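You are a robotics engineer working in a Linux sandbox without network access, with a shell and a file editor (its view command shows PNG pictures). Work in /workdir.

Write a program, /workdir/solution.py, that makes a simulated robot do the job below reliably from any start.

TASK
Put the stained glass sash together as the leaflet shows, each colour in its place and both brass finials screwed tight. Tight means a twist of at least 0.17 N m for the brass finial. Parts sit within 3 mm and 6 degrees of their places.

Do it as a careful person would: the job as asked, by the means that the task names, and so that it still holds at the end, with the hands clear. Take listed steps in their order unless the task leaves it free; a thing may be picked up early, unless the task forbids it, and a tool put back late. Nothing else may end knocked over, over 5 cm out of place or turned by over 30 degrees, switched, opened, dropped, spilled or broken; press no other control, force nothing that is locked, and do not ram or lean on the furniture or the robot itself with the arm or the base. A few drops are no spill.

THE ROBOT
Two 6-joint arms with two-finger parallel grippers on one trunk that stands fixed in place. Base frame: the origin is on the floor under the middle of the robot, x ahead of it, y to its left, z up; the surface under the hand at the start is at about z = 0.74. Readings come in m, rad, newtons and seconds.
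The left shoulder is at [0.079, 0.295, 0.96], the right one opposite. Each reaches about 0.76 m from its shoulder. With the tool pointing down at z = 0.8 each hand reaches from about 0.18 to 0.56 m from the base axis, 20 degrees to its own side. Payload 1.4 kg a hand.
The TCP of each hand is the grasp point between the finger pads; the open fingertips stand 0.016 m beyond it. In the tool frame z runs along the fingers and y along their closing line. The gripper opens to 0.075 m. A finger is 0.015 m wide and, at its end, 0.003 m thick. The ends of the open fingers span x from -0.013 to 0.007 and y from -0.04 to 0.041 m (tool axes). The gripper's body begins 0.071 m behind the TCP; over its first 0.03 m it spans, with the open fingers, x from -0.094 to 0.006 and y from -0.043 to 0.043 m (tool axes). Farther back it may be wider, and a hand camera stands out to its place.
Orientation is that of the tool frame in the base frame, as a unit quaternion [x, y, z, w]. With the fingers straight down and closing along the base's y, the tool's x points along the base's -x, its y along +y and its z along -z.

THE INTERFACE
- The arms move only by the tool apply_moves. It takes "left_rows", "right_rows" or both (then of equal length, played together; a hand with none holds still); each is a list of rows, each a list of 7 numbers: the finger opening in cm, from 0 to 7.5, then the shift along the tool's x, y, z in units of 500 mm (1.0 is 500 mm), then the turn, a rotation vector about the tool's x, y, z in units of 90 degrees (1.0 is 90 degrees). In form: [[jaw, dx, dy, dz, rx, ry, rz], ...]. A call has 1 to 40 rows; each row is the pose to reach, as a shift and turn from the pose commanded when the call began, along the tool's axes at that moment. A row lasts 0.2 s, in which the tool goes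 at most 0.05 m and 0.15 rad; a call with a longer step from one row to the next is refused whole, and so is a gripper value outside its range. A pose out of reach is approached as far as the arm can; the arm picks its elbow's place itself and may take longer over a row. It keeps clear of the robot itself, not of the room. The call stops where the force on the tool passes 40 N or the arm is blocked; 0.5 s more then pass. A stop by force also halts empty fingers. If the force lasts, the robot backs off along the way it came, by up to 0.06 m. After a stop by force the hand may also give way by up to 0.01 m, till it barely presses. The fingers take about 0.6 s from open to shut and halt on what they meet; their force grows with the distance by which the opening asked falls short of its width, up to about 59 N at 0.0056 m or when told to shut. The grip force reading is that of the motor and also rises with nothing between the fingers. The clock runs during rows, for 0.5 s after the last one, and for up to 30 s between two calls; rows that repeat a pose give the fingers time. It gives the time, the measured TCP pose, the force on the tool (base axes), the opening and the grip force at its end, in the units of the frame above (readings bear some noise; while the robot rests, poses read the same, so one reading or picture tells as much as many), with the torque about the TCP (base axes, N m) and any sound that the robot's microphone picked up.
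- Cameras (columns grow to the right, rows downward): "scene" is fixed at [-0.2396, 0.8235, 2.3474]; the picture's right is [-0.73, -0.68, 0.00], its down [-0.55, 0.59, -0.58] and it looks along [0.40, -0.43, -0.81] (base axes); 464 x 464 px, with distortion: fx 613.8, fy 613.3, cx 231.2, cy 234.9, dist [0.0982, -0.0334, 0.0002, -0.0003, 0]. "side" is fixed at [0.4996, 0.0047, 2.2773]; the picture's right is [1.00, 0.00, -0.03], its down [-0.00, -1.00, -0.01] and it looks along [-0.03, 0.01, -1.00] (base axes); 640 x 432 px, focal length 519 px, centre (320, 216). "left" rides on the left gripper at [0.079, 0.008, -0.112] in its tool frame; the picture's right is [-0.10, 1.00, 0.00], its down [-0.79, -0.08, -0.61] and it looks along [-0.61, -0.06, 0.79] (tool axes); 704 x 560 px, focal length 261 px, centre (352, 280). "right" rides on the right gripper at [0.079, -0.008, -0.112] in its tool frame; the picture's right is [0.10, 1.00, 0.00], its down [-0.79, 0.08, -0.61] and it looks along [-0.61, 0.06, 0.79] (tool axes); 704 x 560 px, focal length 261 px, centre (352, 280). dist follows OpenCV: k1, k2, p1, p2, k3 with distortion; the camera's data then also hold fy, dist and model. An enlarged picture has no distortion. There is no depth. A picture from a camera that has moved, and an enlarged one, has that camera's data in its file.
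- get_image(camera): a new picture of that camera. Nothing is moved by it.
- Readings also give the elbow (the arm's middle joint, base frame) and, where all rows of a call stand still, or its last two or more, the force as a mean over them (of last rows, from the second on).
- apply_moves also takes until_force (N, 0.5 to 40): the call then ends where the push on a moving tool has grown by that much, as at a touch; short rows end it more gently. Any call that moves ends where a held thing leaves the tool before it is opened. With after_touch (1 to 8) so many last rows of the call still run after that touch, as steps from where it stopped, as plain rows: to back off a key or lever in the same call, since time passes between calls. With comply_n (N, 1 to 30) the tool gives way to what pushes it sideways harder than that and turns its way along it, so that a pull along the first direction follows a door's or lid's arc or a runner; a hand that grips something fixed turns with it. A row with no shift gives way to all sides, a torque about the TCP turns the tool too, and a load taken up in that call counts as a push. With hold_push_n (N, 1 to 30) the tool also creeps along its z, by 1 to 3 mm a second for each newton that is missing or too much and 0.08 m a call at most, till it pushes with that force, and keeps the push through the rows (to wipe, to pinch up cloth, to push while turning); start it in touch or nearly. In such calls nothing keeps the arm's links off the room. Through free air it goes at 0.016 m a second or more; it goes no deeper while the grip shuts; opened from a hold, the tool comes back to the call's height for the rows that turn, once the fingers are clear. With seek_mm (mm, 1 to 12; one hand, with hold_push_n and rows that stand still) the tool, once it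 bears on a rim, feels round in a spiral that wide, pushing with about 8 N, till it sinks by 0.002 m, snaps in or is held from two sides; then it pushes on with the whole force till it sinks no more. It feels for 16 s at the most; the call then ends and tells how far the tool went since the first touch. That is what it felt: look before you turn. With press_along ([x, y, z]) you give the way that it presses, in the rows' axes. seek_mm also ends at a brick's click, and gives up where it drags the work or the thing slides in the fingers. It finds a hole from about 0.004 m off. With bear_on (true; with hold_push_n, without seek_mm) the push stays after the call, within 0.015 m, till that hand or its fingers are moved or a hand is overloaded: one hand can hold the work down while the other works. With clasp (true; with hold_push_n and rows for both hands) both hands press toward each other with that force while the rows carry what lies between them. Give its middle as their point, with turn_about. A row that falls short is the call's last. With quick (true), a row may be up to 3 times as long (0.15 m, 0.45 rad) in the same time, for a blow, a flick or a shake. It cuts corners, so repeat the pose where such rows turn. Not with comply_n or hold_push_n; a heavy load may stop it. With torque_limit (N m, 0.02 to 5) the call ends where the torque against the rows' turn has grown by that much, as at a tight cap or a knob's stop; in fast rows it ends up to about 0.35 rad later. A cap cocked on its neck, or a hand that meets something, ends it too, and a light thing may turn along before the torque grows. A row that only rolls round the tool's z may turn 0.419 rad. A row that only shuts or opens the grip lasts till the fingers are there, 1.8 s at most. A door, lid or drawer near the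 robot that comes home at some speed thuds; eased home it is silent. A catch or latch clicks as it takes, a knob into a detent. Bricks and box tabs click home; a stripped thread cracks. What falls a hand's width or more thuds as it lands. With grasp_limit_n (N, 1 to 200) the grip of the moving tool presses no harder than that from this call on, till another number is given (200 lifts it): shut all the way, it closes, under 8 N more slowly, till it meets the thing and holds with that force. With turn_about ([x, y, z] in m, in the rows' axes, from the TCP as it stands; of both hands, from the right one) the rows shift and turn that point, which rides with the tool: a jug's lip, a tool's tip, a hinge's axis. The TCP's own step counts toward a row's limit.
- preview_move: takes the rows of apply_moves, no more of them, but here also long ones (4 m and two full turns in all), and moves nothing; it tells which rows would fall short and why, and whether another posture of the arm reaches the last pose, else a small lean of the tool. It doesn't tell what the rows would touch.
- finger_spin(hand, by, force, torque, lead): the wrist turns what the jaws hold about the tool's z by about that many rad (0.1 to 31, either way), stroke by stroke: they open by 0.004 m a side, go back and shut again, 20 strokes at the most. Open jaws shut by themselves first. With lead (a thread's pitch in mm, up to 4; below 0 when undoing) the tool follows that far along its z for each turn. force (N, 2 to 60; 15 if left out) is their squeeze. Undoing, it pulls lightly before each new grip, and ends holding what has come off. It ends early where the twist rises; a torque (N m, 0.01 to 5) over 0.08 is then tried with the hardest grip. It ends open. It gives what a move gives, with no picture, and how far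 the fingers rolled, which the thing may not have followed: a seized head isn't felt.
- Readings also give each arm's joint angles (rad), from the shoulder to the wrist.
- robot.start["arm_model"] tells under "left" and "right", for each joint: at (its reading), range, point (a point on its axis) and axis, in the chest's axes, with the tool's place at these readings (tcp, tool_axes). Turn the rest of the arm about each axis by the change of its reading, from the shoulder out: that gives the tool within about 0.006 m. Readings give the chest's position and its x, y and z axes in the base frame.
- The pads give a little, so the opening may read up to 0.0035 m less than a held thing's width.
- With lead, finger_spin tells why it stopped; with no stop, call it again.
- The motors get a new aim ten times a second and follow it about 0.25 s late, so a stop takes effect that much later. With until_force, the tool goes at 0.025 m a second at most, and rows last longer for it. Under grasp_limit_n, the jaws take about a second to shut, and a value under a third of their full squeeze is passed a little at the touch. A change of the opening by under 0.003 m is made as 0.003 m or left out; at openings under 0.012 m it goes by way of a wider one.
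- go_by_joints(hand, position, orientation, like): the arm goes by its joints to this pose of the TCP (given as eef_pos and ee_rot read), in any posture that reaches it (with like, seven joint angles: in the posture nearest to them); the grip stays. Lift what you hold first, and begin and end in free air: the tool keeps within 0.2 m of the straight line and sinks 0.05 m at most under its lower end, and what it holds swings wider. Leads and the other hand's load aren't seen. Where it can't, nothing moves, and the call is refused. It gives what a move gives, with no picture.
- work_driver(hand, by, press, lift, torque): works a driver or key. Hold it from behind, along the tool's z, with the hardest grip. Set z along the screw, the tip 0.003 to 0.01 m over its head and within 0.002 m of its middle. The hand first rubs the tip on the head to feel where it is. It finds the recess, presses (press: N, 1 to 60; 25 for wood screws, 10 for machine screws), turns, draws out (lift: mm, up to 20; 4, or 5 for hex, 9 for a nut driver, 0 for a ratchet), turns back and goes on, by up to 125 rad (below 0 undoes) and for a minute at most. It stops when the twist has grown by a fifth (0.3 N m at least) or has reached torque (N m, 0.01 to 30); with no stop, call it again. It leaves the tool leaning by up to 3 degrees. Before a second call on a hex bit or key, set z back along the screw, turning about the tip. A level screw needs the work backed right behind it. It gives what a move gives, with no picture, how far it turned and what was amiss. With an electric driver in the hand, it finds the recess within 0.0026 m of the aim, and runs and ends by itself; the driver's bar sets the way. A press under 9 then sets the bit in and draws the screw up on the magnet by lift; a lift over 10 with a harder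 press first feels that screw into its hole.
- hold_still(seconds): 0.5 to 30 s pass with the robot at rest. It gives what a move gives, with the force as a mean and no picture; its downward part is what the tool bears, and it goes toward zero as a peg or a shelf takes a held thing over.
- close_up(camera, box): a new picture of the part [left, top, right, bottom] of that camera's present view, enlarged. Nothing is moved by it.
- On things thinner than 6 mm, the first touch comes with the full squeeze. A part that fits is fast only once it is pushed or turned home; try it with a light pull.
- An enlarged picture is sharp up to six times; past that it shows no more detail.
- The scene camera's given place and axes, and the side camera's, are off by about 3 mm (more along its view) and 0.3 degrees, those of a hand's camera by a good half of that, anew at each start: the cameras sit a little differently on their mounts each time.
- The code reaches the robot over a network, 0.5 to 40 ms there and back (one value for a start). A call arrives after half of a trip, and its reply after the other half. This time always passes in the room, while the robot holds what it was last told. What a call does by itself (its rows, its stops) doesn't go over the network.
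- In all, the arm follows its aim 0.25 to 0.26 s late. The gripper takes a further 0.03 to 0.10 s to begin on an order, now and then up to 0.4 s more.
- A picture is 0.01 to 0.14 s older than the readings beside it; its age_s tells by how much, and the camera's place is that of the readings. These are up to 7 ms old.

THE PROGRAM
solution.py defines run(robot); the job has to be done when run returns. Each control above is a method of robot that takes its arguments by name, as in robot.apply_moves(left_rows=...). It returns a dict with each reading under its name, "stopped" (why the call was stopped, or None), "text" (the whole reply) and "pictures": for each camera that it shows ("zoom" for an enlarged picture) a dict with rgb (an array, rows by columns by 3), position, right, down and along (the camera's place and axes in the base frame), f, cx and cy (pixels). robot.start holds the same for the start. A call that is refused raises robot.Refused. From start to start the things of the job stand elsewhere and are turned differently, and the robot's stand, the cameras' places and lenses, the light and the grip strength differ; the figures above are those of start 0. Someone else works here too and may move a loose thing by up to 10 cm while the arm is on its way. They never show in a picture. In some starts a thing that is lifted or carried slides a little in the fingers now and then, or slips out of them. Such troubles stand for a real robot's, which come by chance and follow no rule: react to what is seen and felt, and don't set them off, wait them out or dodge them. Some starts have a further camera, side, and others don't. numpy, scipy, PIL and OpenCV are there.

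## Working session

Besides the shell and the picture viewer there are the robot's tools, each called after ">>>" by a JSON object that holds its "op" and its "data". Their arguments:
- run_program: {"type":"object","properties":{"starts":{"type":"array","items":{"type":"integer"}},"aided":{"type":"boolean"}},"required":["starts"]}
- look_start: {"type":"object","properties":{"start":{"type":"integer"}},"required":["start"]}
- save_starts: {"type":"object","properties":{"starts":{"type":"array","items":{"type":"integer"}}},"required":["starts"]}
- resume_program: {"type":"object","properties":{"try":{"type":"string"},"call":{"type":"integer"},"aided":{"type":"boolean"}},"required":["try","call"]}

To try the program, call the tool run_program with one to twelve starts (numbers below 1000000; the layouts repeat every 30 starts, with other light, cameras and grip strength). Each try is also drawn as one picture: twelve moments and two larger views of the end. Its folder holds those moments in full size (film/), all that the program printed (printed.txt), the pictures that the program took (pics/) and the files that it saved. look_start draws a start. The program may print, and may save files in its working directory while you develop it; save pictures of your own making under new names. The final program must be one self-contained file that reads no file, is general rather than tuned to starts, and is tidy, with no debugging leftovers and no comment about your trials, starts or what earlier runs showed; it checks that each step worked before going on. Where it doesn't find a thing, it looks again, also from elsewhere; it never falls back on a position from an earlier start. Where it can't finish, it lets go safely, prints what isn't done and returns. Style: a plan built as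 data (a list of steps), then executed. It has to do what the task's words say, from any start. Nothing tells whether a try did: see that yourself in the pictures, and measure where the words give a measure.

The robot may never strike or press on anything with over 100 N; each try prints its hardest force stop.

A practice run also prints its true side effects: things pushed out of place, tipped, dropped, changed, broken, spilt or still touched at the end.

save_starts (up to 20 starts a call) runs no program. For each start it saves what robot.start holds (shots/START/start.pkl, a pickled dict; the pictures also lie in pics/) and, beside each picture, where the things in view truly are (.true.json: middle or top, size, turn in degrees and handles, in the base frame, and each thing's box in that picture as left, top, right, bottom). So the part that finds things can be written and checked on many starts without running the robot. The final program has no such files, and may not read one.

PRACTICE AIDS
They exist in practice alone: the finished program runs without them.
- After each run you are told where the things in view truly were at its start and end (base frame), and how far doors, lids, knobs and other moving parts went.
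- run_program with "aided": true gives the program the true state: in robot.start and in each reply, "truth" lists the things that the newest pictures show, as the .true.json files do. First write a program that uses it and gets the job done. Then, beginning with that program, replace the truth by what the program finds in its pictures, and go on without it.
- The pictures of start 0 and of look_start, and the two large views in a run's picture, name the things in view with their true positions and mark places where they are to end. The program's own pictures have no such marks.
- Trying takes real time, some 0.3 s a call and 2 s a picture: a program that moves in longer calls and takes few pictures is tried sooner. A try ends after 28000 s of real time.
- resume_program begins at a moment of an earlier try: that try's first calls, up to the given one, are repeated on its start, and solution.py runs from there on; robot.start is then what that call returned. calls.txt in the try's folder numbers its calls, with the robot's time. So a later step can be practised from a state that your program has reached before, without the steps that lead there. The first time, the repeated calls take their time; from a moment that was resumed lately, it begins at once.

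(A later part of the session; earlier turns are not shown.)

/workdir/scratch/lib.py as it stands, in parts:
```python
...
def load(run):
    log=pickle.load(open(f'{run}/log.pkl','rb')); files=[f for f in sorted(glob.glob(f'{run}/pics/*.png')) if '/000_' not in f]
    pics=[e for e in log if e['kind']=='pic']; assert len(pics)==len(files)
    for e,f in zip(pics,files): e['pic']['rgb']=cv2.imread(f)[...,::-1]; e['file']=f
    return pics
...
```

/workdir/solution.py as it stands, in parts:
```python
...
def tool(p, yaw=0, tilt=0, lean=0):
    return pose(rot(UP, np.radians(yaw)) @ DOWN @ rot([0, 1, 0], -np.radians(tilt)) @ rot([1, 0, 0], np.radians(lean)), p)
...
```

View /workdir/start0/pics/000_scene.png

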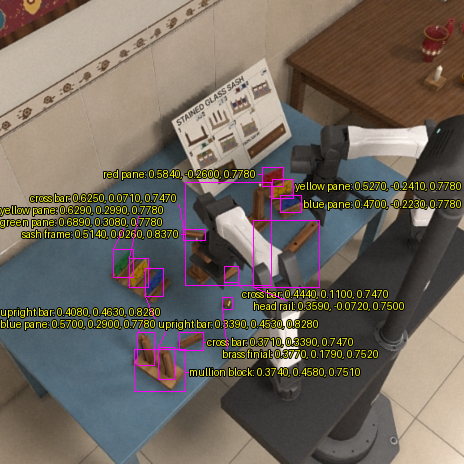

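View /workdir/start0/pics/000_side.png

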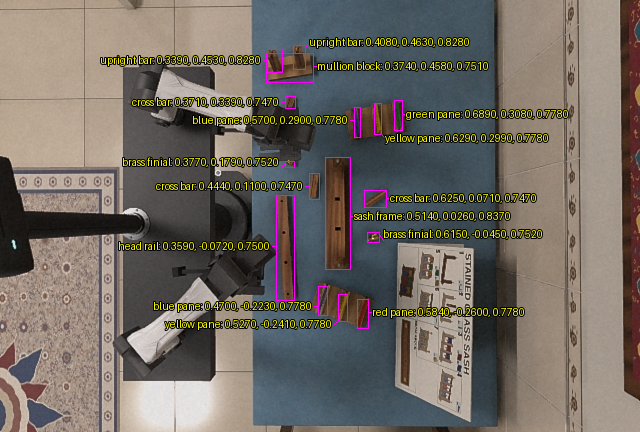

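View /workdir/scratch/m0.png

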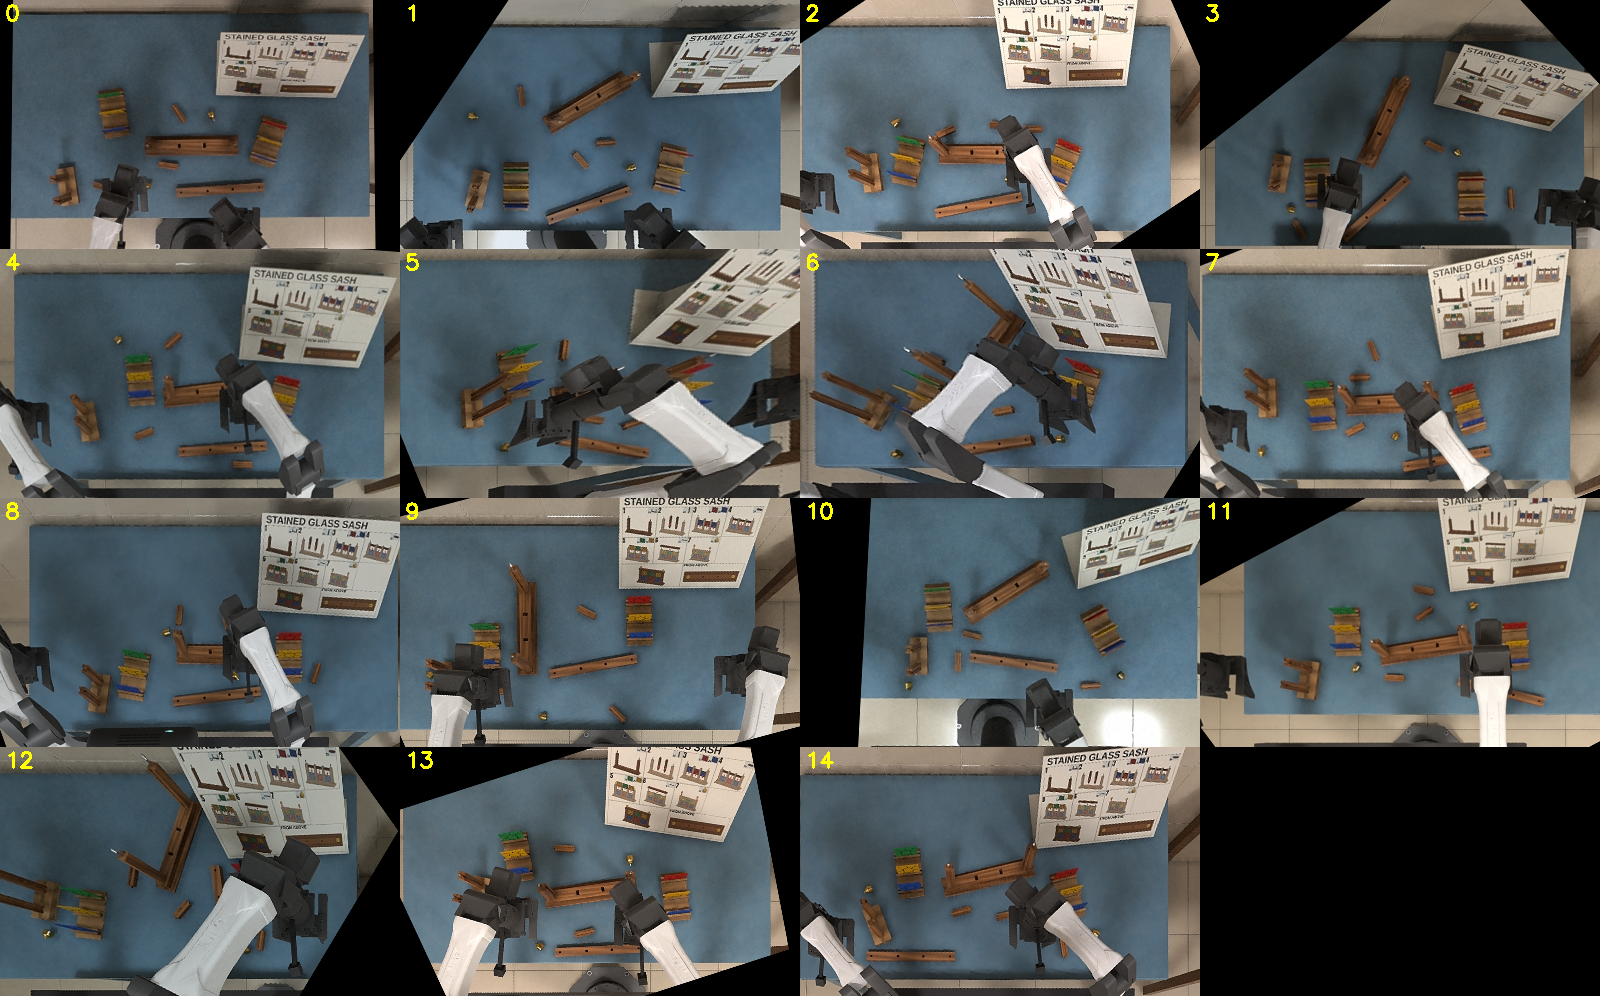

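```bash
cd /workdir; cat scratch/sum.py scratch/mo.py scratch/f3.py scratch/a4.py; ls shots/0/pics; head -c 1500 shots/0/pics/000_side.true.json; cat shots/0/pics/000_scene.json
```

```text
import json,glob,pickle,numpy as np
for s in range(30):
    th={}
    st=pickle.load(open(f'shots/{s}/start.pkl','rb'))
    for f in glob.glob(f'shots/{s}/pics/*.true.json'):
        for t in json.load(open(f))['things']:
            th[(t['name'],tuple(t['centre']))]=t
    print('==',s,list(st['pictures']),len(th), 'L',st['left_eef_pos'],'R',st['right_eef_pos'], 'chest',st['chest position'], st['pictures']['scene']['position'],st['pictures']['scene']['f'])
    print('   '+'; '.join(f"{t['name']} {t['centre']} y{t['yaw']:.0f} t{t['tilt']}" for k,t in sorted(th.items())))
import sys,cv2,numpy as np
# usage: mo.py out cols scale files...
out,cols,sc=sys.argv[1],int(sys.argv[2]),float(sys.argv[3])
ims=[]
for f in sys.argv[4:]:
    rot=f.endswith(':r'); f=f[:-2] if rot else f
    im=cv2.imread(f)
    if rot: im=im[::-1,::-1].copy()
    im=cv2.resize(im,None,fx=sc,fy=sc,interpolation=cv2.INTER_AREA if sc<1 else cv2.INTER_CUBIC)
    cv2.putText(im,f.split('/')[-1][:-4],(3,14),0,0.5,(0,255,255),1); ims.append(im)
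H=max(i.shape[0] for i in ims);W=max(i.shape[1] for i in ims)
ims=[cv2.copyMakeBorder(i,0,H-i.shape[0],0,W-i.shape[1],0) for i in ims]
while len(ims)%cols: ims.append(ims[0]*0)
cv2.imwrite(out,np.vstack([np.hstack(ims[i:i+cols]) for i in range(0,len(ims),cols)]))
exec(open('scratch/lib.py').read())
import sys
run,start=sys.argv[1],int(sys.argv[2])
SH={k:Shape(*v,spacing=.003) for k,v in solids(D0).items()}
TB=truth(start); bodies=[Body(n,SH[n],T) for n,T in TB]; BT0=[T.copy() for _,T in TB]
gb=gripper_block(.075); views=[]; pics=load(run)
for e in pics:
    v=View(e['pic']); v.rgb=v.rgb.astype(np.uint8); v.Tt=toolT(e['r'],e['cam']); v.M=inv(v.T)@v.Tt; T=v.T.copy()
    for reach,sig in ((35,20),(25,12),(16,7),(10,4),(6,2),(4,1.2)):
        v.blockers=[Body('g',gb,T@v.M)]
        ms=[m for m in (measure(v,T,b,bodies,reach,False,3) for b in bodies) if m]
        m={k:np.concatenate([a[k] for a in ms]) for k in ms[0]}
        J=-np.hstack([m['G'],np.cross(m['P']-T[:3,3],m['G'])]); x=np.zeros(6)
        for it in range(8):
            y,w=soft(m,J,sig,x); w=w/sig**2
            x=np.linalg.solve(J.T@(J*w[:,None])+np.diag(1/np.array([.003]*3+[.02]*3)**2),J.T@(w*y))
        T=nudge(T,x)
    v.C=T; views.append(v)
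nb,nc=len(bodies),len(views)
for reach,sig,fine in [(4,1.2,0),(3,.7,1),(3,.5,1)]:
    N=6*nb+6*nc; blocks=[]
    for ci,v in enumerate(views):
        T=v.C; v.blockers=[Body('g',gb,T@v.M)]
        for bi,b in enumerate(bodies):
            m=measure(v,T,b,bodies,reach,fine,1)
            if not m: continue
            J=np.hstack([m['G'],np.cross(m['P']-b.T[:3,3],m['G']),-m['G'],-np.cross(m['P']-T[:3,3],m['G'])])
            blocks.append((m,J,np.r_[6*bi:6*bi+6,6*nb+6*ci:6*nb+6*ci+6],ci))
    pr=np.zeros(N); mu=np.zeros(N)
    for bi,b in enumerate(bodies):
        s=[.0006,.0006,.0001,.0005,.0005,.006]
        if 'pane' in b.name.split()[-1] or 'upright' in b.name: s=[.001,.001,.0003,.03,.03,.02]
        if 'finial' in b.name: s=[.002,.002,.001,.05,.05,.05]
        pr[6*bi:6*bi+6]=100/np.array(s)**2; mu[6*bi:6*bi+3]=BT0[bi][:3,3]-b.T[:3,3]; mu[6*bi+3:6*bi+6]=Rotation.from_matrix(BT0[bi][:3,:3]@b.T[:3,:3].T).as_rotvec()
    pr[6*nb:]=np.tile(1/np.array([.003]*3+[.01]*3)**2,nc); x=np.zeros(N)
    for it in range(5):
        A=np.diag(pr); g=pr*mu; tot=np.zeros(nc); cnt=np.zeros(nc)
        for m,J,cols,ci in blocks:
            y,w=soft(m,J,sig,x[cols]); tot[ci]+=w.sum(); cnt[ci]+=len(w); w=w/sig**2
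            A[np.ix_(cols,cols)]+=J.T@(J*w[:,None]); g[cols]+=J.T@(w*y)
        x=np.linalg.solve(A,g)
    for i,b in enumerate(bodies): b.T=nudge(b.T,x[6*i:6*i+6])
    for i,v in enumerate(views): v.C=nudge(v.C,x[6*nb+6*i:6*nb+6*i+6])
print(np.round(tot/cnt,2))
pickle.dump([dict(hand=e['cam'],tag=e['tag'],read=v.Tt,camread=v.T,cam=v.C,M=v.M,q=np.delete(e['r'][e['cam']+'_joint angles'],2),inl=t) for e,v,t in zip(pics,views,tot/cnt)],open(run+'/cal.pkl','wb'))
exec(open('scratch/lib.py').read())
from scipy.optimize import least_squares
rv=lambda R:Rotation.from_matrix(R).as_rotvec()
def jac(h,q):
    T0,_=fk(h,q); J=[]
    for j in range(6):
        q1=q.copy(); q1[j]+=1e-6; T,_=fk(h,q1); J.append(np.r_[T[:3,3]-T0[:3,3],rv(T[:3,:3]@T0[:3,:3].T)]/1e-6)
    return np.array(J).T
def grav(h,q):
    def U(q):
        T,P=fk(h,q); return 9.81*(1.2*(P[0]+P[1])[2]/2+1.0*(P[1]+P[2])[2]/2+.45*P[2][2]+.4*P[3][2]+.6*apply(T,[-.044,0,-.1])[2])
    return np.array([(U(q+1e-6*np.eye(6)[j])-U(q))/1e-6 for j in range(6)])
for run in ['runs/007_start15','runs/007_start20']:
    C=pickle.load(open(run+'/cal.pkl','rb'))
    log=pickle.load(open(run+'/log.pkl','rb')); prev=[]; 
    for e in log:
        if e['kind']=='move': last=e
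        else: prev.append(last)
    for h in SIDE:
        L=[(c,p) for c,p in zip(C,prev) if c['hand']==h]; M=L[0][0]['M']
        qr=np.array([ik(h,c['camread']@M) for c,p in L]); qt=np.array([ik(h,c['cam']@M) for c,p in L]); G=np.array([grav(h,q) for q in qr]); d=np.sign([p['q']-p['q0'] for c,p in L])
        print(run,h)
        if len(L)>30:
            for j in range(6): print(' j',j,'true-read mrad',np.round(((qt-qr)*1000)[30+7*j:37+7*j,j],1))
        for name in ['off+mount','+sag','+dir','+gear']:
            def res(x):
                r=[]
                for k in range(30):
                    q=qr[k]+x[:6]
                    if name!='off+mount': q=q-x[12:18]*G[k]
                    if name in('+dir','+gear'): q=q-x[18:24]*d[k]
                    if name=='+gear': q=q+x[24:30]*(qr[k]-qr[:30].mean(0))
                    T=fk(h,q)[0]@nudge(np.eye(4),x[6:12]); T=nudge(T,x[30:36]*[1,1,1,0,0,0]); Tt=L[k][0]['cam']@M
                    r.append(np.r_[(T[:3,3]-Tt[:3,3])*1000,rv(T[:3,:3]@Tt[:3,:3].T)*300])
                return np.r_[np.ravel(r),x[:30]*10,x[30:]*1000]
            s=least_squares(res,np.zeros(36)); r=s.fun[:180].reshape(-1,6)
            print('  ',name,'rms mm',r[:,:3].std(0).round(2),'deg',np.degrees(r[:,3:].std(0)/300).round(2))
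            if name in('+dir','+gear'): print('      ',np.round(s.x.reshape(6,6)*1000,1).tolist())
000_left.json
000_left.png
000_left.true.json
000_right.json
000_right.png
000_right.true.json
000_scene.json
000_scene.png
000_scene.true.json
000_side.json
000_side.png
000_side.true.json
{"time_s": 0.0, "things": [{"name": "sash frame", "centre": [0.514, 0.026, 0.837], "size": [0.326, 0.07, 0.195], "yaw": -90.0, "tilt": 0, "foot_top_z": [0.74, 0.935], "box": [325, 157, 350, 269]}, {"name": "upright bar", "centre": [0.339, 0.453, 0.828], "size": [0.02, 0.024, 0.164], "yaw": -82.0, "tilt": 0, "foot_top_z": [0.746, 0.91], "box": [267, 49, 282, 72]}, {"name": "upright bar", "centre": [0.408, 0.463, 0.828], "size": [0.02, 0.024, 0.164], "yaw": -82.0, "tilt": 0, "foot_top_z": [0.746, 0.91], "box": [293, 45, 305, 69]}, {"name": "blue pane", "centre": [0.57, 0.29, 0.778], "size": [0.076, 0.004, 0.064], "yaw": -81.0, "tilt": 0, "foot_top_z": [0.746, 0.81], "box": [354, 107, 360, 137]}, {"name": "red pane", "centre": [0.584, -0.26, 0.778], "size": [0.076, 0.004, 0.064], "yaw": -108.0, "tilt": 0, "foot_top_z": [0.746, 0.81], "box": [357, 299, 368, 328]}, {"name": "blue pane", "centre": [0.47, -0.223, 0.778], "size": [0.076, 0.004, 0.064], "yaw": -108.0, "tilt": 0, "foot_top_z": [0.746, 0.81], "box": [318, 286, 327, 315]}, {"name": "yellow pane", "centre": [0.527, -0.241, 0.778], "size": [0.076, 0.004, 0.064], "yaw": -108.0, "tilt": 0, "foot_top_z": [0.746, 0.81], "box": [338, 294, 347, 321]}, {"name": "green pane", "centre": [0.689, 0.308, 0.778], "size": [0.076, 0.004, 0.064], "yaw": -81.0, "tilt": 0, "foot_top_z": [0.746, 0.81], "box": [394, 100, 402, 130]}, {"name": "yellow pane", "centre": [0.629, 0.299, 0.778], "size": [0.076, 0.004, 0.064], "yaw": -81.0, "tilt": 0{"position":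 [-0.2396, 0.8235, 2.3474], "right": [-0.7316, -0.6817, 0.0], "down": [-0.5543, 0.5949, -0.5821], "along": [0.3969, -0.4259, -0.8131], "f": 613.8, "cx": 231.2, "cy": 234.9, "fy": 613.3, "dist": [0.0982, -0.0334, 0.0002, -0.0003, 0], "model": "radial", "age_s": 0.093}
```

```bash
cd /workdir; cat > scratch/sum2.py <<'E'
import json,glob,pickle,numpy as np
for s in range(30):
    th={}
    for f in glob.glob(f'shots/{s}/pics/*.true.json'):
        for t in json.load(open(f))['things']:
            th[(t['name'],tuple(t['centre']))]=t
    g=lambda n:' '.join(f"({t['centre'][0]*100:.0f},{t['centre'][1]*100:.0f},{t['yaw']%180:.0f})" for k,t in sorted(th.items()) if t['name']==n)
    print(s,'F',g('sash frame'),'H',g('head rail'),'R',g('yellow pane'),'C',g('cross bar'),'f',g('brass finial'),'U',g('upright bar')[:11])
E
python scratch/sum2.py; cat runs/007_start15/printed.txt | tail -5; ls runs/006_start0/pics | head -80 | tr '\n' ' '
```

```text
0 F (51,3,90) H (36,-7,94) R (53,-24,72) (63,30,99) C (37,34,71) (44,11,82) (62,7,34) f (38,18,107) (62,-4,26) U (34,45,98) 
1 F (66,4,121) H (30,3,110) R (37,29,90) (43,-25,78) C (46,6,42) (52,-3,95) (68,27,8) f (43,-11,110) (61,44,64) U (33,43,77) 
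2 F (48,5,90) H (30,7,101) R (44,-22,68) (46,32,78) C (56,19,114) (56,-12,90) (58,0,86) f (39,-4,73) (59,36,144) U (38,44,98) 
3 F (59,6,156) H (29,9,133) R (34,-25,91) (38,29,92) C (22,35,28) (33,-39,4) (51,-12,64) f (29,38,97) (48,-20,47) U (38,42,80) 
4 F (51,-4,97) H (31,-8,94) R (48,-29,75) (55,20,94) C (26,-15,87) (36,19,111) (69,9,132) f (41,-17,46) (69,28,144) U (37,38,100)
5 F (51,1,98) H (32,0,80) R (51,-26,88) (58,31,100) C (40,-11,109) (41,3,81) (66,13,173) f (32,34,159) (38,-23,54) U (42,46,93) 
6 F (65,3,143) H (32,3,99) R (49,26,68) (52,-30,73) C (45,-2,101) (55,-19,11) (63,22,66) f (29,35,134) (35,-22,92) U (42,43,60) 
7 F (48,3,93) H (28,-16,101) R (46,-24,107) (47,27,95) C (38,16,117) (56,14,92) (66,9,21) f (30,48,168) (36,1,148) U (45,46,92) 
8 F (48,-8,89) H (32,-6,97) R (40,23,80) (46,-31,90) C (41,-41,162) (59,-10,13) (61,7,174) f (39,-13,45) (55,12,92) U (30,35,82) 
9 F (56,25,1) H (43,2,100) R (50,39,91) (59,-14,92) C (26,-6,47) (34,35,100) (62,4,63) f (26,20,85) (40,59,60) U (34,52,88) 
10 F (69,-2,122) H (44,-5,83) R (55,-36,119) (63,21,94) C (36,-32,95) (44,14,178) (53,10,76) f (35,32,177) (39,-43,46) U (43,28,91) 
11 F (49,-10,100) H (34,-36,76) R (50,-41,94) (55,18,92) C (39,1,87) (61,-9,125) (70,-9,78) f (42,15,135) (64,-27,107) U (34,32,82) 
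12 F (67,7,162) H (44,-8,8) R (43,38,83) (51,-18,89) C (34,-22,172) (45,6,140) (56,23,172) f (31,-16,28) (36,52,159) U (44,53,82) 
13 F (51,4,98) H (30,0,93) R (49,-26,96) (63,29,98) C (37,6,103) (47,28,123) (66,12,87) f (32,22,93) (62,-10,5) U (46,43,76) 
14 F (57,4,104) H (29,31,90) R (51,-24,104) (58,31,96) C (32,-23,9) (43,-3,103) (44,13,105) f (37,-34,46) (52,46,107) U (36,41,111)
15 F (66,7,14) H (34,-4,84) R (53,22,81) (54,-29,68) C (35,17,62) (48,-16,133) (71,-6,89) f (39,27,111) (55,-13,71) U (51,37,60) 
16 F (54,-2,101) H (40,2,92) R (43,-32,118) (53,22,86) C (30,-30,75) (35,25,151) (66,27,87) f (32,-15,36) (33,18,83) U (41,36,81) 
17 F (48,0,90) H (31,-4,86) R (36,-28,103) (49,27,75) C (41,-2,77) (55,1,92) (56,-10,89) f (40,-18,50) (66,2,13) U (28,27,120)
18 F (50,14,155) H (29,3,89) R (34,-23,72) (55,32,89) C (29,29,51) (48,-10,25) (51,0,176) f (40,32,28) (58,-8,107) U (45,44,72) 
19 F (48,1,87) H (32,2,96) R (49,-29,93) (53,25,98) C (25,-2,90) (38,-5,98) (56,-15,92) f (36,-20,139) (62,36,106) U (32,30,123)
20 F (61,2,21) H (32,-6,80) R (53,-32,90) (55,19,80) C (33,18,87) (54,-15,6) (63,-41,33) f (39,22,54) (67,-30,106) U (53,37,84) 
21 F (60,3,145) H (28,9,95) R (43,-26,107) (44,24,92) C (32,-13,88) (38,15,33) (61,25,83) f (25,29,169) (58,-31,178) U (36,39,106)
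22 F (60,-6,174) H (35,-5,107) R (41,-29,108) (47,22,71) C (26,32,96) (50,-15,169) (60,9,64) f (27,24,114) (34,-39,88) U (44,36,94) 
23 F (65,1,140) H (30,-19,82) R (43,22,75) (45,-30,107) C (36,40,133) (42,-18,166) (66,-20,104) f (53,-18,36) (69,25,122) U (45,37,98) 
24 F (51,-3,106) H (32,-14,88) R (46,23,89) (48,-36,74) C (26,-27,82) (64,22,101) (65,-36,91) f (26,-35,77) (36,8,115) U (30,37,70) 
25 F (59,3,113) H (32,-8,90) R (47,31,87) (52,-26,58) C (33,19,3) (44,11,0) (44,-9,79) f (38,-18,11) (65,40,8) U (38,44,74) 
26 F (48,-16,91) H (38,-28,94) R (55,-46,86) (66,14,74) C (34,-52,158) (34,26,1) (58,-18,95) f (31,-0,152) (38,-1,91) U (43,19,56) 
27 F (62,17,166) H (33,4,87) R (42,38,99) (50,-21,88) C (35,25,164) (43,3,169) (53,0,27) f (56,41,85) (69,-4,120) U (44,52,98) 
28 F (48,7,85) H (36,20,86) R (48,-18,111) (52,30,86) C (32,-14,26) (34,-2,164) (62,-3,112) f (64,4,176) (70,23,1) U (34,42,82) 
29 F (48,4,89) H (38,-18,88) R (47,27,86) (51,-26,92) C (28,12,78) (38,9,5) (60,-11,48) f (33,25,100) (40,-38,124) U (49,40,120)
000_left.json 000_left.png 000_right.json 000_right.png 000_scene.json 000_scene.png 000_side.json 000_side.png 006_right.json 006_right.png 007_zoom.json 007_zoom.png 009_right.json 009_right.png 010_zoom.json 010_zoom.png 013_right.json 013_right.png 014_zoom.json 014_zoom.png 016_right.json 016_right.png 017_zoom.json 017_zoom.png 021_left.json 021_left.png 022_zoom.json 022_zoom.png 030_left.json 030_left.png 031_zoom.json 031_zoom.png 033_left.json 033_left.png 034_zoom.json 034_zoom.png 037_left.json 037_left.png 038_zoom.json 038_zoom.png 043_left.json 043_left.png 044_zoom.json 044_zoom.png 045_right.json 045_right.png 046_zoom.json 046_zoom.png 048_right.json 048_right.png 049_zoom.json 049_zoom.png 053_right.json 053_right.png 054_zoom.json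 054_zoom.png 056_right.json 056_right.png 057_zoom.json 057_zoom.png 061_right.json 061_right.png 062_zoom.json 062_zoom.png 064_right.json 064_right.png 065_zoom.json 065_zoom.png 069_right.json 069_right.png 070_zoom.json 070_zoom.png 071_right.json 071_right.png 072_zoom.json 072_zoom.png 076_right.json 076_right.png 077_zoom.json 077_zoom.png 
```

View /workdir/scratch/a.png

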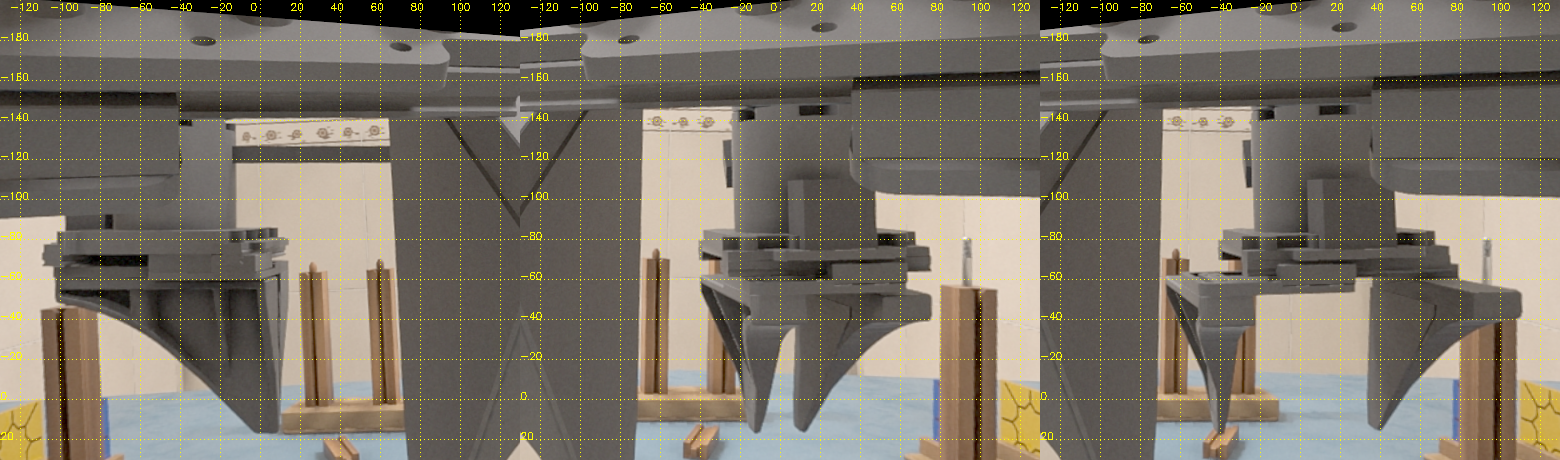

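View /workdir/scratch/c.png

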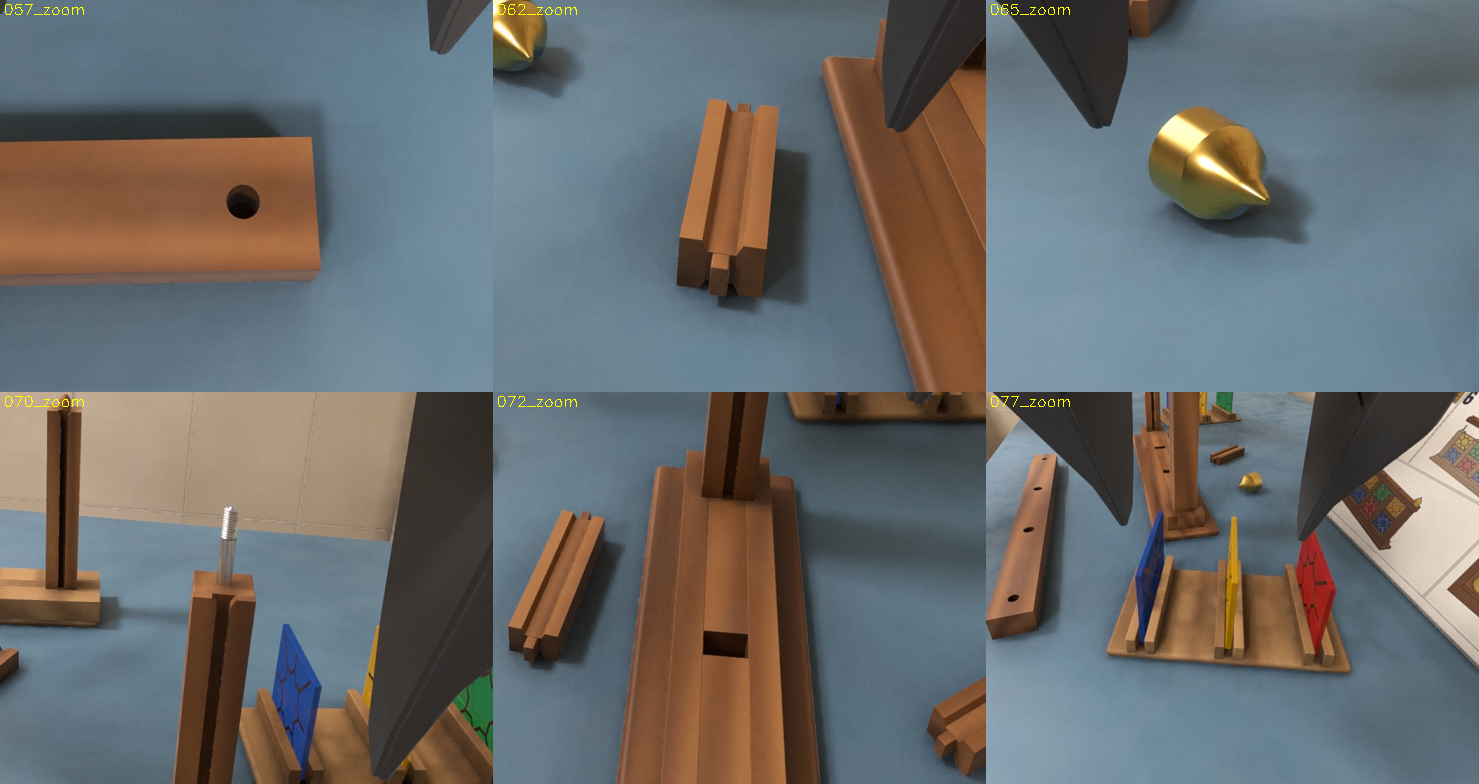

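```bash
cd /workdir; mkdir -p src; cat > src/a_geometry.py <<'E'
"""Assembles the stained glass sash.

The program keeps a model of the table top, with the pose of every part, of both hands and of the cameras in one
Kalman filter. Pictures correct the model by fitting the parts' edges; all moves are planned in the model.
"""
import itertools

import cv2
import numpy as np
from scipy.sparse.csgraph import dijkstra
from scipy.spatial import ConvexHull
from scipy.spatial.transform import Rotation

# ---------------------------------------------------------------------------------------------------------------------
# Geometry. Lengths are in metres, angles in radians; a pose is a 4 x 4 matrix, a twist a shift and a rotation vector.

MM, DEG = 0.001, np.pi / 180
X, Y, Z = np.eye(3)
TABLE_Z = 0.74


class Trouble(Exception):
    """A step did not work out."""


def unit(v):
    return v / np.maximum(np.linalg.norm(v, axis=-1, keepdims=True), 1e-12)


def skew(v):
    return np.array([[0, -v[2], v[1]], [v[2], 0, -v[0]], [-v[1], v[0], 0]])


def shift(v):
    """The pose (or poses) that only shifts by v."""
    v = np.asarray(v, float)
    T = np.zeros(v.shape[:-1] + (4, 4)) + np.eye(4)
    T[..., :3, 3] = v
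    return T


def turn(axis, angle):
    """The pose (or poses) that only turns about a unit axis."""
    angle = np.asarray(angle, float)[..., None, None]
    K = np.pad(skew(axis), (0, 1))
    return np.eye(4) + np.sin(angle) * K + (1 - np.cos(angle)) * (K @ K)


def pose(position, rotation):
    T = shift(position)
    T[:3, :3] = rotation.as_matrix()
    return T


def inverse(T):
    out = np.zeros_like(T)
    out[..., :3, :3] = np.swapaxes(T[..., :3, :3], -1, -2)
    out[..., :3, 3] = -np.einsum("...ji,...j->...i", T[..., :3, :3], T[..., :3, 3])
    out[..., 3, 3] = 1
    return out


def apply(T, points):
    """Points (n x 3) carried by a pose, or by each of many poses."""
    return np.asarray(points, float) @ np.swapaxes(T[..., :3, :3], -1, -2) + T[..., None, :3, 3]


def as_pose(twist):
    return pose(twist[:3], Rotation.from_rotvec(twist[3:]))


def as_twist(T):
    return np.r_[T[:3, 3], Rotation.from_matrix(T[:3, :3]).as_rotvec()]


def adjoint(T):
    """Carries a twist from the axes of T to the outer axes."""
    R = T[:3, :3]
    return np.block([[R, skew(T[:3, 3]) @ R], [np.zeros((3, 3)), R]])


def between(A, B, count):
    """Poses on the straight way from A (left out) to B."""
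    step = as_twist(inverse(A) @ B)
    return np.array([A @ as_pose(step * (k + 1) / count) for k in range(count)])


def grid(*axes):
    return np.array(list(itertools.product(*axes)), float)


# ---------------------------------------------------------------------------------------------------------------------
# Kinematics of the arms, for one set of joint angles or for many at once.

SIDE = {"left": 1.0, "right": -1.0}
JOINT_LOW = np.array([-2.583, -1.536, 0.035, -1.536, 0.035, -2.059])
JOINT_HIGH = np.array([3.019, 2.059, 3.054, 1.536, 3.107, 2.059])
JOINT_ZERO = np.array([0, 0, 0, 0, np.pi / 2, 0])
LINKS = np.array([[0.02, 0, 0], [0, 0, 0.264], [-0.06, 0, 0.245], [0, 0, 0.074], [0, 0, 0], [0.044, 0, 0.1663]])


def arm_base(hand):
    return np.array([0.06, 0.3 * SIDE[hand], 0.96])


def joint_axes(hand):
    return np.array([-SIDE[hand] * Z, Y, Y, Y, -SIDE[hand] * X, -SIDE[hand] * Z])


def chain(hand, q):
    """The poses of the six links, each at its joint, and last that of the tool."""
    T, poses = shift(arm_base(hand)), []
    for j, axis in enumerate(joint_axes(hand)):
        poses.append(T @ turn(axis, q[..., j] - JOINT_ZERO[j]))
        T = poses[-1] @ shift(LINKS[j])
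    return np.stack(poses + [T], axis=-3)


def joint_twists(hand, links):
    """The twist that a turn of each joint gives the tool (6 x 6, in base axes about the base's origin)."""
    axes = np.einsum("jab,jb->ja", links[:6, :3, :3], joint_axes(hand))
    return np.vstack([np.cross(links[:6, :3, 3], axes).T, axes.T])


def joints_for(hand, T):
    """The joint angles, elbow up, that put the tool at T; NaN where T is too far away."""
    side, R = SIDE[hand], T[..., :3, :3]
    wrist = T[..., :3, 3] - R @ LINKS[5] - arm_base(hand)
    heading = np.arctan2(wrist[..., 1], wrist[..., 0])
    R = turn(Z, -heading)[..., :3, :3] @ R
    pitch = np.arctan2(R[..., 0, 2], R[..., 2, 2]) % (2 * np.pi)
    lean = np.arcsin(np.clip(R[..., 1, 2], -1, 1))
    roll = np.arctan2(R[..., 1, 0], R[..., 1, 1])
    out = np.hypot(wrist[..., 0], wrist[..., 1]) - LINKS[0, 0] - LINKS[3, 2] * np.sin(pitch)
    up = wrist[..., 2] - LINKS[3, 2] * np.cos(pitch)
    upper, fore = np.linalg.norm(LINKS[1:3], axis=1)
    cos = (out ** 2 + up ** 2 - upper ** 2 - fore ** 2) / (2 * upper * fore)
    bend = np.arccos(np.where(np.abs(cos) <= 1, cos, np.nan))
    shoulder = np.arctan2(out, up) - np.arctan2(fore * np.sin(bend), upper + fore * cos)
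    elbow = bend + np.arctan2(-LINKS[2, 0], LINKS[2, 2])
    return np.stack([-side * heading, shoulder, elbow, pitch - shoulder - elbow, np.pi / 2 + side * lean, -side * roll], -1)


def gravity_load(hand, links):
    """The torque of the arm's own weight at each joint."""
    masses = [(1, LINKS[1] / 2, 1.2), (2, LINKS[2] / 2, 1.0), (3, LINKS[3] / 2, 0.85), (5, [0, 0, 0.066], 0.6)]
    axes = np.einsum("...jab,jb->...ja", links[..., :6, :3, :3], joint_axes(hand))
    load = np.zeros(axes.shape[:-1])
    for k, centre, mass in masses:
        lever = apply(links[..., k, :, :], [centre]) - links[..., :6, :3, 3]
        load += (np.arange(6) <= k) * np.sum(axes * np.cross(lever, -9.81 * mass * Z), axis=-1)
    return load
E
cat > scratch/t2.py <<'E'
ns={}; exec(open('dev/kin.py').read(),ns)
exec(open('src/a_geometry.py').read())
rng=np.random.default_rng(0)
for h in SIDE:
    q=rng.uniform([-1,-.3,.5,0,.6,-2],[1,1,2,1.5,2.5,2],(200,6))
    L=chain(h,q); print(max(np.abs(L[i,6]-ns['fk'](h,q[i])[0]).max() for i in range(200)), np.nanpercentile(np.abs(joints_for(h,L[:,6])-q).max(1),[50,90]), gravity_load(h,L)[0].round(2))
E
python scratch/t2.py
cat > dev/ex4.py <<'E'
import pickle,time
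np.set_printoptions(precision=2, suppress=True, linewidth=200)
BAND=np.array([4,15,11,8,9,7])*1e-3
class A:
    def __init__(s,robot,h):
        s.r,s.h=robot,h; s.log=[]; s.read(robot.start); s.aim=chain(h,s.q)[6]; s.jaw=7.5
    def read(s,r):
        s.last=r; q=np.delete(r[s.h+'_joint angles'],2); L=chain(s.h,q); J=(adjoint(shift(-L[6,:3,3]))@joint_twists(s.h,L))[:3]
        s.q=q+J.T@np.linalg.solve(J@J.T+.15**2*np.eye(3),np.array(r[s.h+'_eef_pos'])-L[6,:3,3])
    def send(s,Ts,tag='',**kw):
        rows=[[s.jaw,*(as_twist(inverse(s.aim)@T)/([.5]*3+[np.pi/2]*3)).tolist()] for T in Ts]
        t0=time.time(); r=s.r.apply_moves(**{s.h+'_rows':rows},**kw); s.aim=Ts[-1]; s.read(r); s.note(tag,time.time()-t0); return r
    def note(s,tag,wall=0):
        s.log.append(dict(tag=tag,aim=joints_for(s.h,s.aim),q=s.q.copy(),F=s.last[s.h+'_wrist_force']+s.last[s.h+'_wrist_torque'],t=s.last['t'],wall=wall,text=s.last['text'],stopped=s.last['stopped']))
    def go(s,q,tag='',n=None,hold=0,**kw):
        q0=joints_for(s.h,s.aim); n=n or int(np.abs(q-q0).max()/.05)+1
        return s.send(chain(s.h,np.array([q0+(q-q0)*min(1,(k+1)/n) for k in range(n+hold)]))[:,6],tag,**kw)
def down(p,yaw,tilt=0): return shift(p)@turn(Z,yaw*DEG)@turn(Y,np.pi-tilt*DEG)
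def run(robot):
    a=A(robot,'left')
    T=down([.34,.3,.96],30); q=joints_for('left',T)
    a.go(q,'go')
    for j in range(6):
        for sg in (1,-1):
            for k in range(12):
                c=joints_for('left',a.aim); c[j]+=sg*BAND[j]*(.35 if j else .6); a.go(c,f'st{j}')
    for k in range(3):
        a.read(robot.hold_still(seconds=3)); a.note('hold')
    a.send(between(a.aim,shift(Z*.02)@a.aim,3),'up')
    for k in range(16): a.send([shift(-Z*.003)@a.aim],'dn')
    for k in range(12): a.send([shift(-Z*.001)@a.aim],'dn1')
    a.send(between(a.aim,shift(Z*.05)@a.aim,3),'up')
    for k in range(4): a.send(between(a.aim,shift(-Z*.012)@a.aim,3),'dn12')
    print(robot.preview_move(left_rows=[[7.5,0,0,0,0,0,0]])['text'])
    print(robot.preview_move(left_rows=[[7.5,-.9,0,0,0,0,0]])['text'])
    print(robot.preview_move(left_rows=[[7.5,.5,0,0.1,0,0,0]])['text'])
    a.jaw=0; a.send(between(a.aim,down([.42,.36,.80],30),12),'over')
    r=a.send(between(a.aim,shift(-Z*.08)@a.aim,10),'touch',until_force=4); print(r['text'])
    a.aim=chain('left',a.q)[6]; a.note('reset')
    a.read(robot.hold_still(seconds=2)); a.note('hold')
    a.send(between(a.aim,shift(Z*.05)@a.aim,6),'up')
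    a.send(between(a.aim,shift(-Z*.02)@a.aim,6),'dn')
    a.send(between(a.aim,shift(Z*.05)@a.aim,6),'up')
    r=robot.finger_spin(hand='left',by=3,force=10,lead=1); print(r['text']); a.read(r); a.note('spin')
    pickle.dump(a.log,open('log.pkl','wb'))
E
cat src/a_geometry.py dev/ex4.py > solution.py
cat > scratch/leaf.py <<'E'
import cv2,numpy as np,pickle
ims=[]
for s in range(30):
    st=pickle.load(open(f'shots/{s}/start.pkl','rb')); best=None
    p=st['pictures']['side']; im=p['rgb']
    hsv=cv2.cvtColor(im,cv2.COLOR_RGB2HSV)
    R=np.column_stack([p['right'],p['down'],p['along']])
    xs,ys=np.meshgrid(np.linspace(1.05,.62,150),np.linspace(0.05,-.7,260),indexing='ij')
    P=np.dstack([xs,ys,.74+np.clip(xs-.7,0,1)*1.0]); Q=(P-p['position'])@R
    uv=(Q[...,:2]/Q[...,2:]*p['f']+[p['cx'],p['cy']]).astype(np.float32)
    o=cv2.remap(im,uv[...,0],uv[...,1],cv2.INTER_CUBIC)[...,::-1].copy(); cv2.putText(o,str(s),(2,14),0,.5,(0,255,255),1); ims.append(o)
cv2.imwrite('scratch/a.png',cv2.resize(np.vstack([np.hstack(ims[i:i+5]) for i in range(0,30,5)]),None,fx=1.4,fy=1.4,interpolation=cv2.INTER_CUBIC))
E
python scratch/leaf.py
```

```text
7.494005416219807e-16 [5.55111512e-16 1.78745907e-15] [0.   2.79 2.39 0.64 0.17 0.  ]
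5.689893001203927e-16 [6.66133815e-16 2.22044605e-15] [ 0.    7.19  5.72  0.91 -0.01 -0.  ]
```

>>> {"op": "run_program", "data": {"starts": [4], "aided": true}}

```text
start 4: the program ran to its end; ended at 160 s after 192 calls; force stops 0; side effects: none; picture: runs/008_start4/film.png
truly, at the start (base frame, m): sash frame middle [0.511, -0.037, 0.837], turned -83.0 degrees; upright bar middle [0.371, 0.38, 0.828], turned -80.0 degrees; upright bar middle [0.44, 0.392, 0.828], turned -80.0 degrees; blue pane middle [0.492, 0.201, 0.778], turned -86.0 degrees; red pane middle [0.534, -0.303, 0.778], turned -105.0 degrees; blue pane middle [0.418, -0.271, 0.778], turned -105.0 degrees; yellow pane middle [0.476, -0.287, 0.778], turned -105.0 degrees; green pane middle [0.612, 0.21, 0.778], turned -86.0 degrees; yellow pane middle [0.552, 0.205, 0.778], turned -86.0 degrees; cross bar middle [0.364, 0.193, 0.747], turned -69.0 degrees; cross bar middle [0.257, -0.15, 0.747], turned 87.0 degrees; cross bar middle [0.69, 0.09, 0.747], turned 132.0 degrees; head rail middle [0.311, -0.081, 0.75], turned -86.0 degrees; brass finial middle [0.694, 0.276, 0.752], turned -36.0 degrees; brass finial middle [0.412, -0.169, 0.752], turned -134.0 degrees; mullion block middle [0.406, 0.386, 0.751], turned -80.0 degrees
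truly, at the end (base frame, m): sash frame middle [0.511, -0.037, 0.837], turned -83.0 degrees; upright bar middle [0.37, 0.38, 0.828], turned -80.0 degrees; upright bar middle [0.439, 0.393, 0.828], turned -80.0 degrees; blue pane middle [0.492, 0.201, 0.778], turned -86.0 degrees; red pane middle [0.534, -0.303, 0.778], turned -105.0 degrees; blue pane middle [0.418, -0.271, 0.778], turned -105.0 degrees; yellow pane middle [0.476, -0.287, 0.778], turned -105.0 degrees; green pane middle [0.612, 0.21, 0.778], turned -86.0 degrees; yellow pane middle [0.552, 0.205, 0.778], turned -86.0 degrees; cross bar middle [0.364, 0.193, 0.747], turned -69.0 degrees; cross bar middle [0.257, -0.15, 0.747], turned 87.0 degrees; cross bar middle [0.69, 0.09, 0.747], turned 132.0 degrees; head rail middle [0.311, -0.081, 0.75], turned -86.0 degrees; brass finial middle [0.694, 0.276, 0.752], turned -36.0 degrees; brass finial middle [0.412, -0.169, 0.752], turned -134.0 degrees; mullion block middle [0.405, 0.386, 0.751], turned -80.0 degrees
every row is in reach
left hand would fall short: row 1 (row 1: joint 4 at its end (1 is at the shoulder); short by 0.271 m and 0.0 rad; no clear posture reaches the last pose from here)
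left hand would fall short: row 1 (row 1: the arm would meet the robot's body; short by 0.028 m and 0.0 rad; no clear posture reaches the last pose from here)
t: 149.9
left_eef_pos: [0.4543, 0.364, 0.8427]
left_ee_rot: [-0.252, 0.964, 0.004, 0.083]
left_wrist_force: [0.0, 0.1, 3.6]
left_wrist_torque: [0.17, -0.1, -0.01]
left_grip_width: 0.0
left_gripper_force: 40.6
left_joint angles: [-0.188, 0.588, 0.0, 1.6, 0.787, 1.59, 0.323]
left_elbow: [0.223, 0.3311, 1.1799]
right_eef_pos: [0.3129, -0.1164, 0.9881]
right_ee_rot: [-0.001, 1.0, 0.008, 0.002]
right_wrist_force: [0.6, -0.3, 0.5]
right_wrist_torque: [0.01, 0.0, -0.01]
right_grip_width: 0.0751
right_gripper_force: 0.0
right_joint angles: [0.548, 0.286, 0.0, 1.464, 1.379, 1.56, 0.548]
right_elbow: [0.141, -0.2509, 1.2131]
left joints allow a turn about the tool's z of: [2.443, -1.745]
chest position: [-0.0002, -0.0001, 0.9601]
chest axes: [[1.0, 0.0, 0.0001], [0.0, 1.0, 0.0001], [-0.0001, -0.0001, 1.0]]
stopped in row 2 (left hand): the force on the tool changed by as much as was asked; the commanded pose now lies on the row's line, as far along as the tool got
t: 159.6
left_eef_pos: [0.4504, 0.3636, 0.9109]
left_ee_rot: [-0.253, 0.965, 0.005, 0.069]
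left_wrist_force: [0.4, 0.7, -1.9]
left_mean force: [0.21, -0.14, -1.64]
left_wrist_torque: [0.06, -0.03, -0.02]
left_grip_width: 0.0
left_gripper_force: 39.8
left_joint angles: [-0.188, 0.531, 0.0, 1.41, 1.063, 1.59, 0.323]
left_elbow: [0.2111, 0.3288, 1.1881]
right_eef_pos: [0.3129, -0.1164, 0.9881]
right_ee_rot: [-0.001, 1.0, 0.008, 0.002]
right_wrist_force: [0.0, 1.1, -0.2]
right_mean force: [-0.08, 0.17, 0.26]
right_wrist_torque: [0.01, 0.01, -0.01]
right_grip_width: 0.0751
right_gripper_force: 0.0
right_joint angles: [0.548, 0.286, 0.0, 1.464, 1.379, 1.56, 0.548]
right_elbow: [0.141, -0.2509, 1.2131]
chest position: [-0.0001, 0.0, 0.9601]
chest axes: [[1.0, 0.0, 0.0], [0.0, 1.0, 0.0], [0.0, 0.0, 1.0]]
fingers rolled: 0.0
strokes: 0
stopped: the jaws are shut, and hold nothing
```

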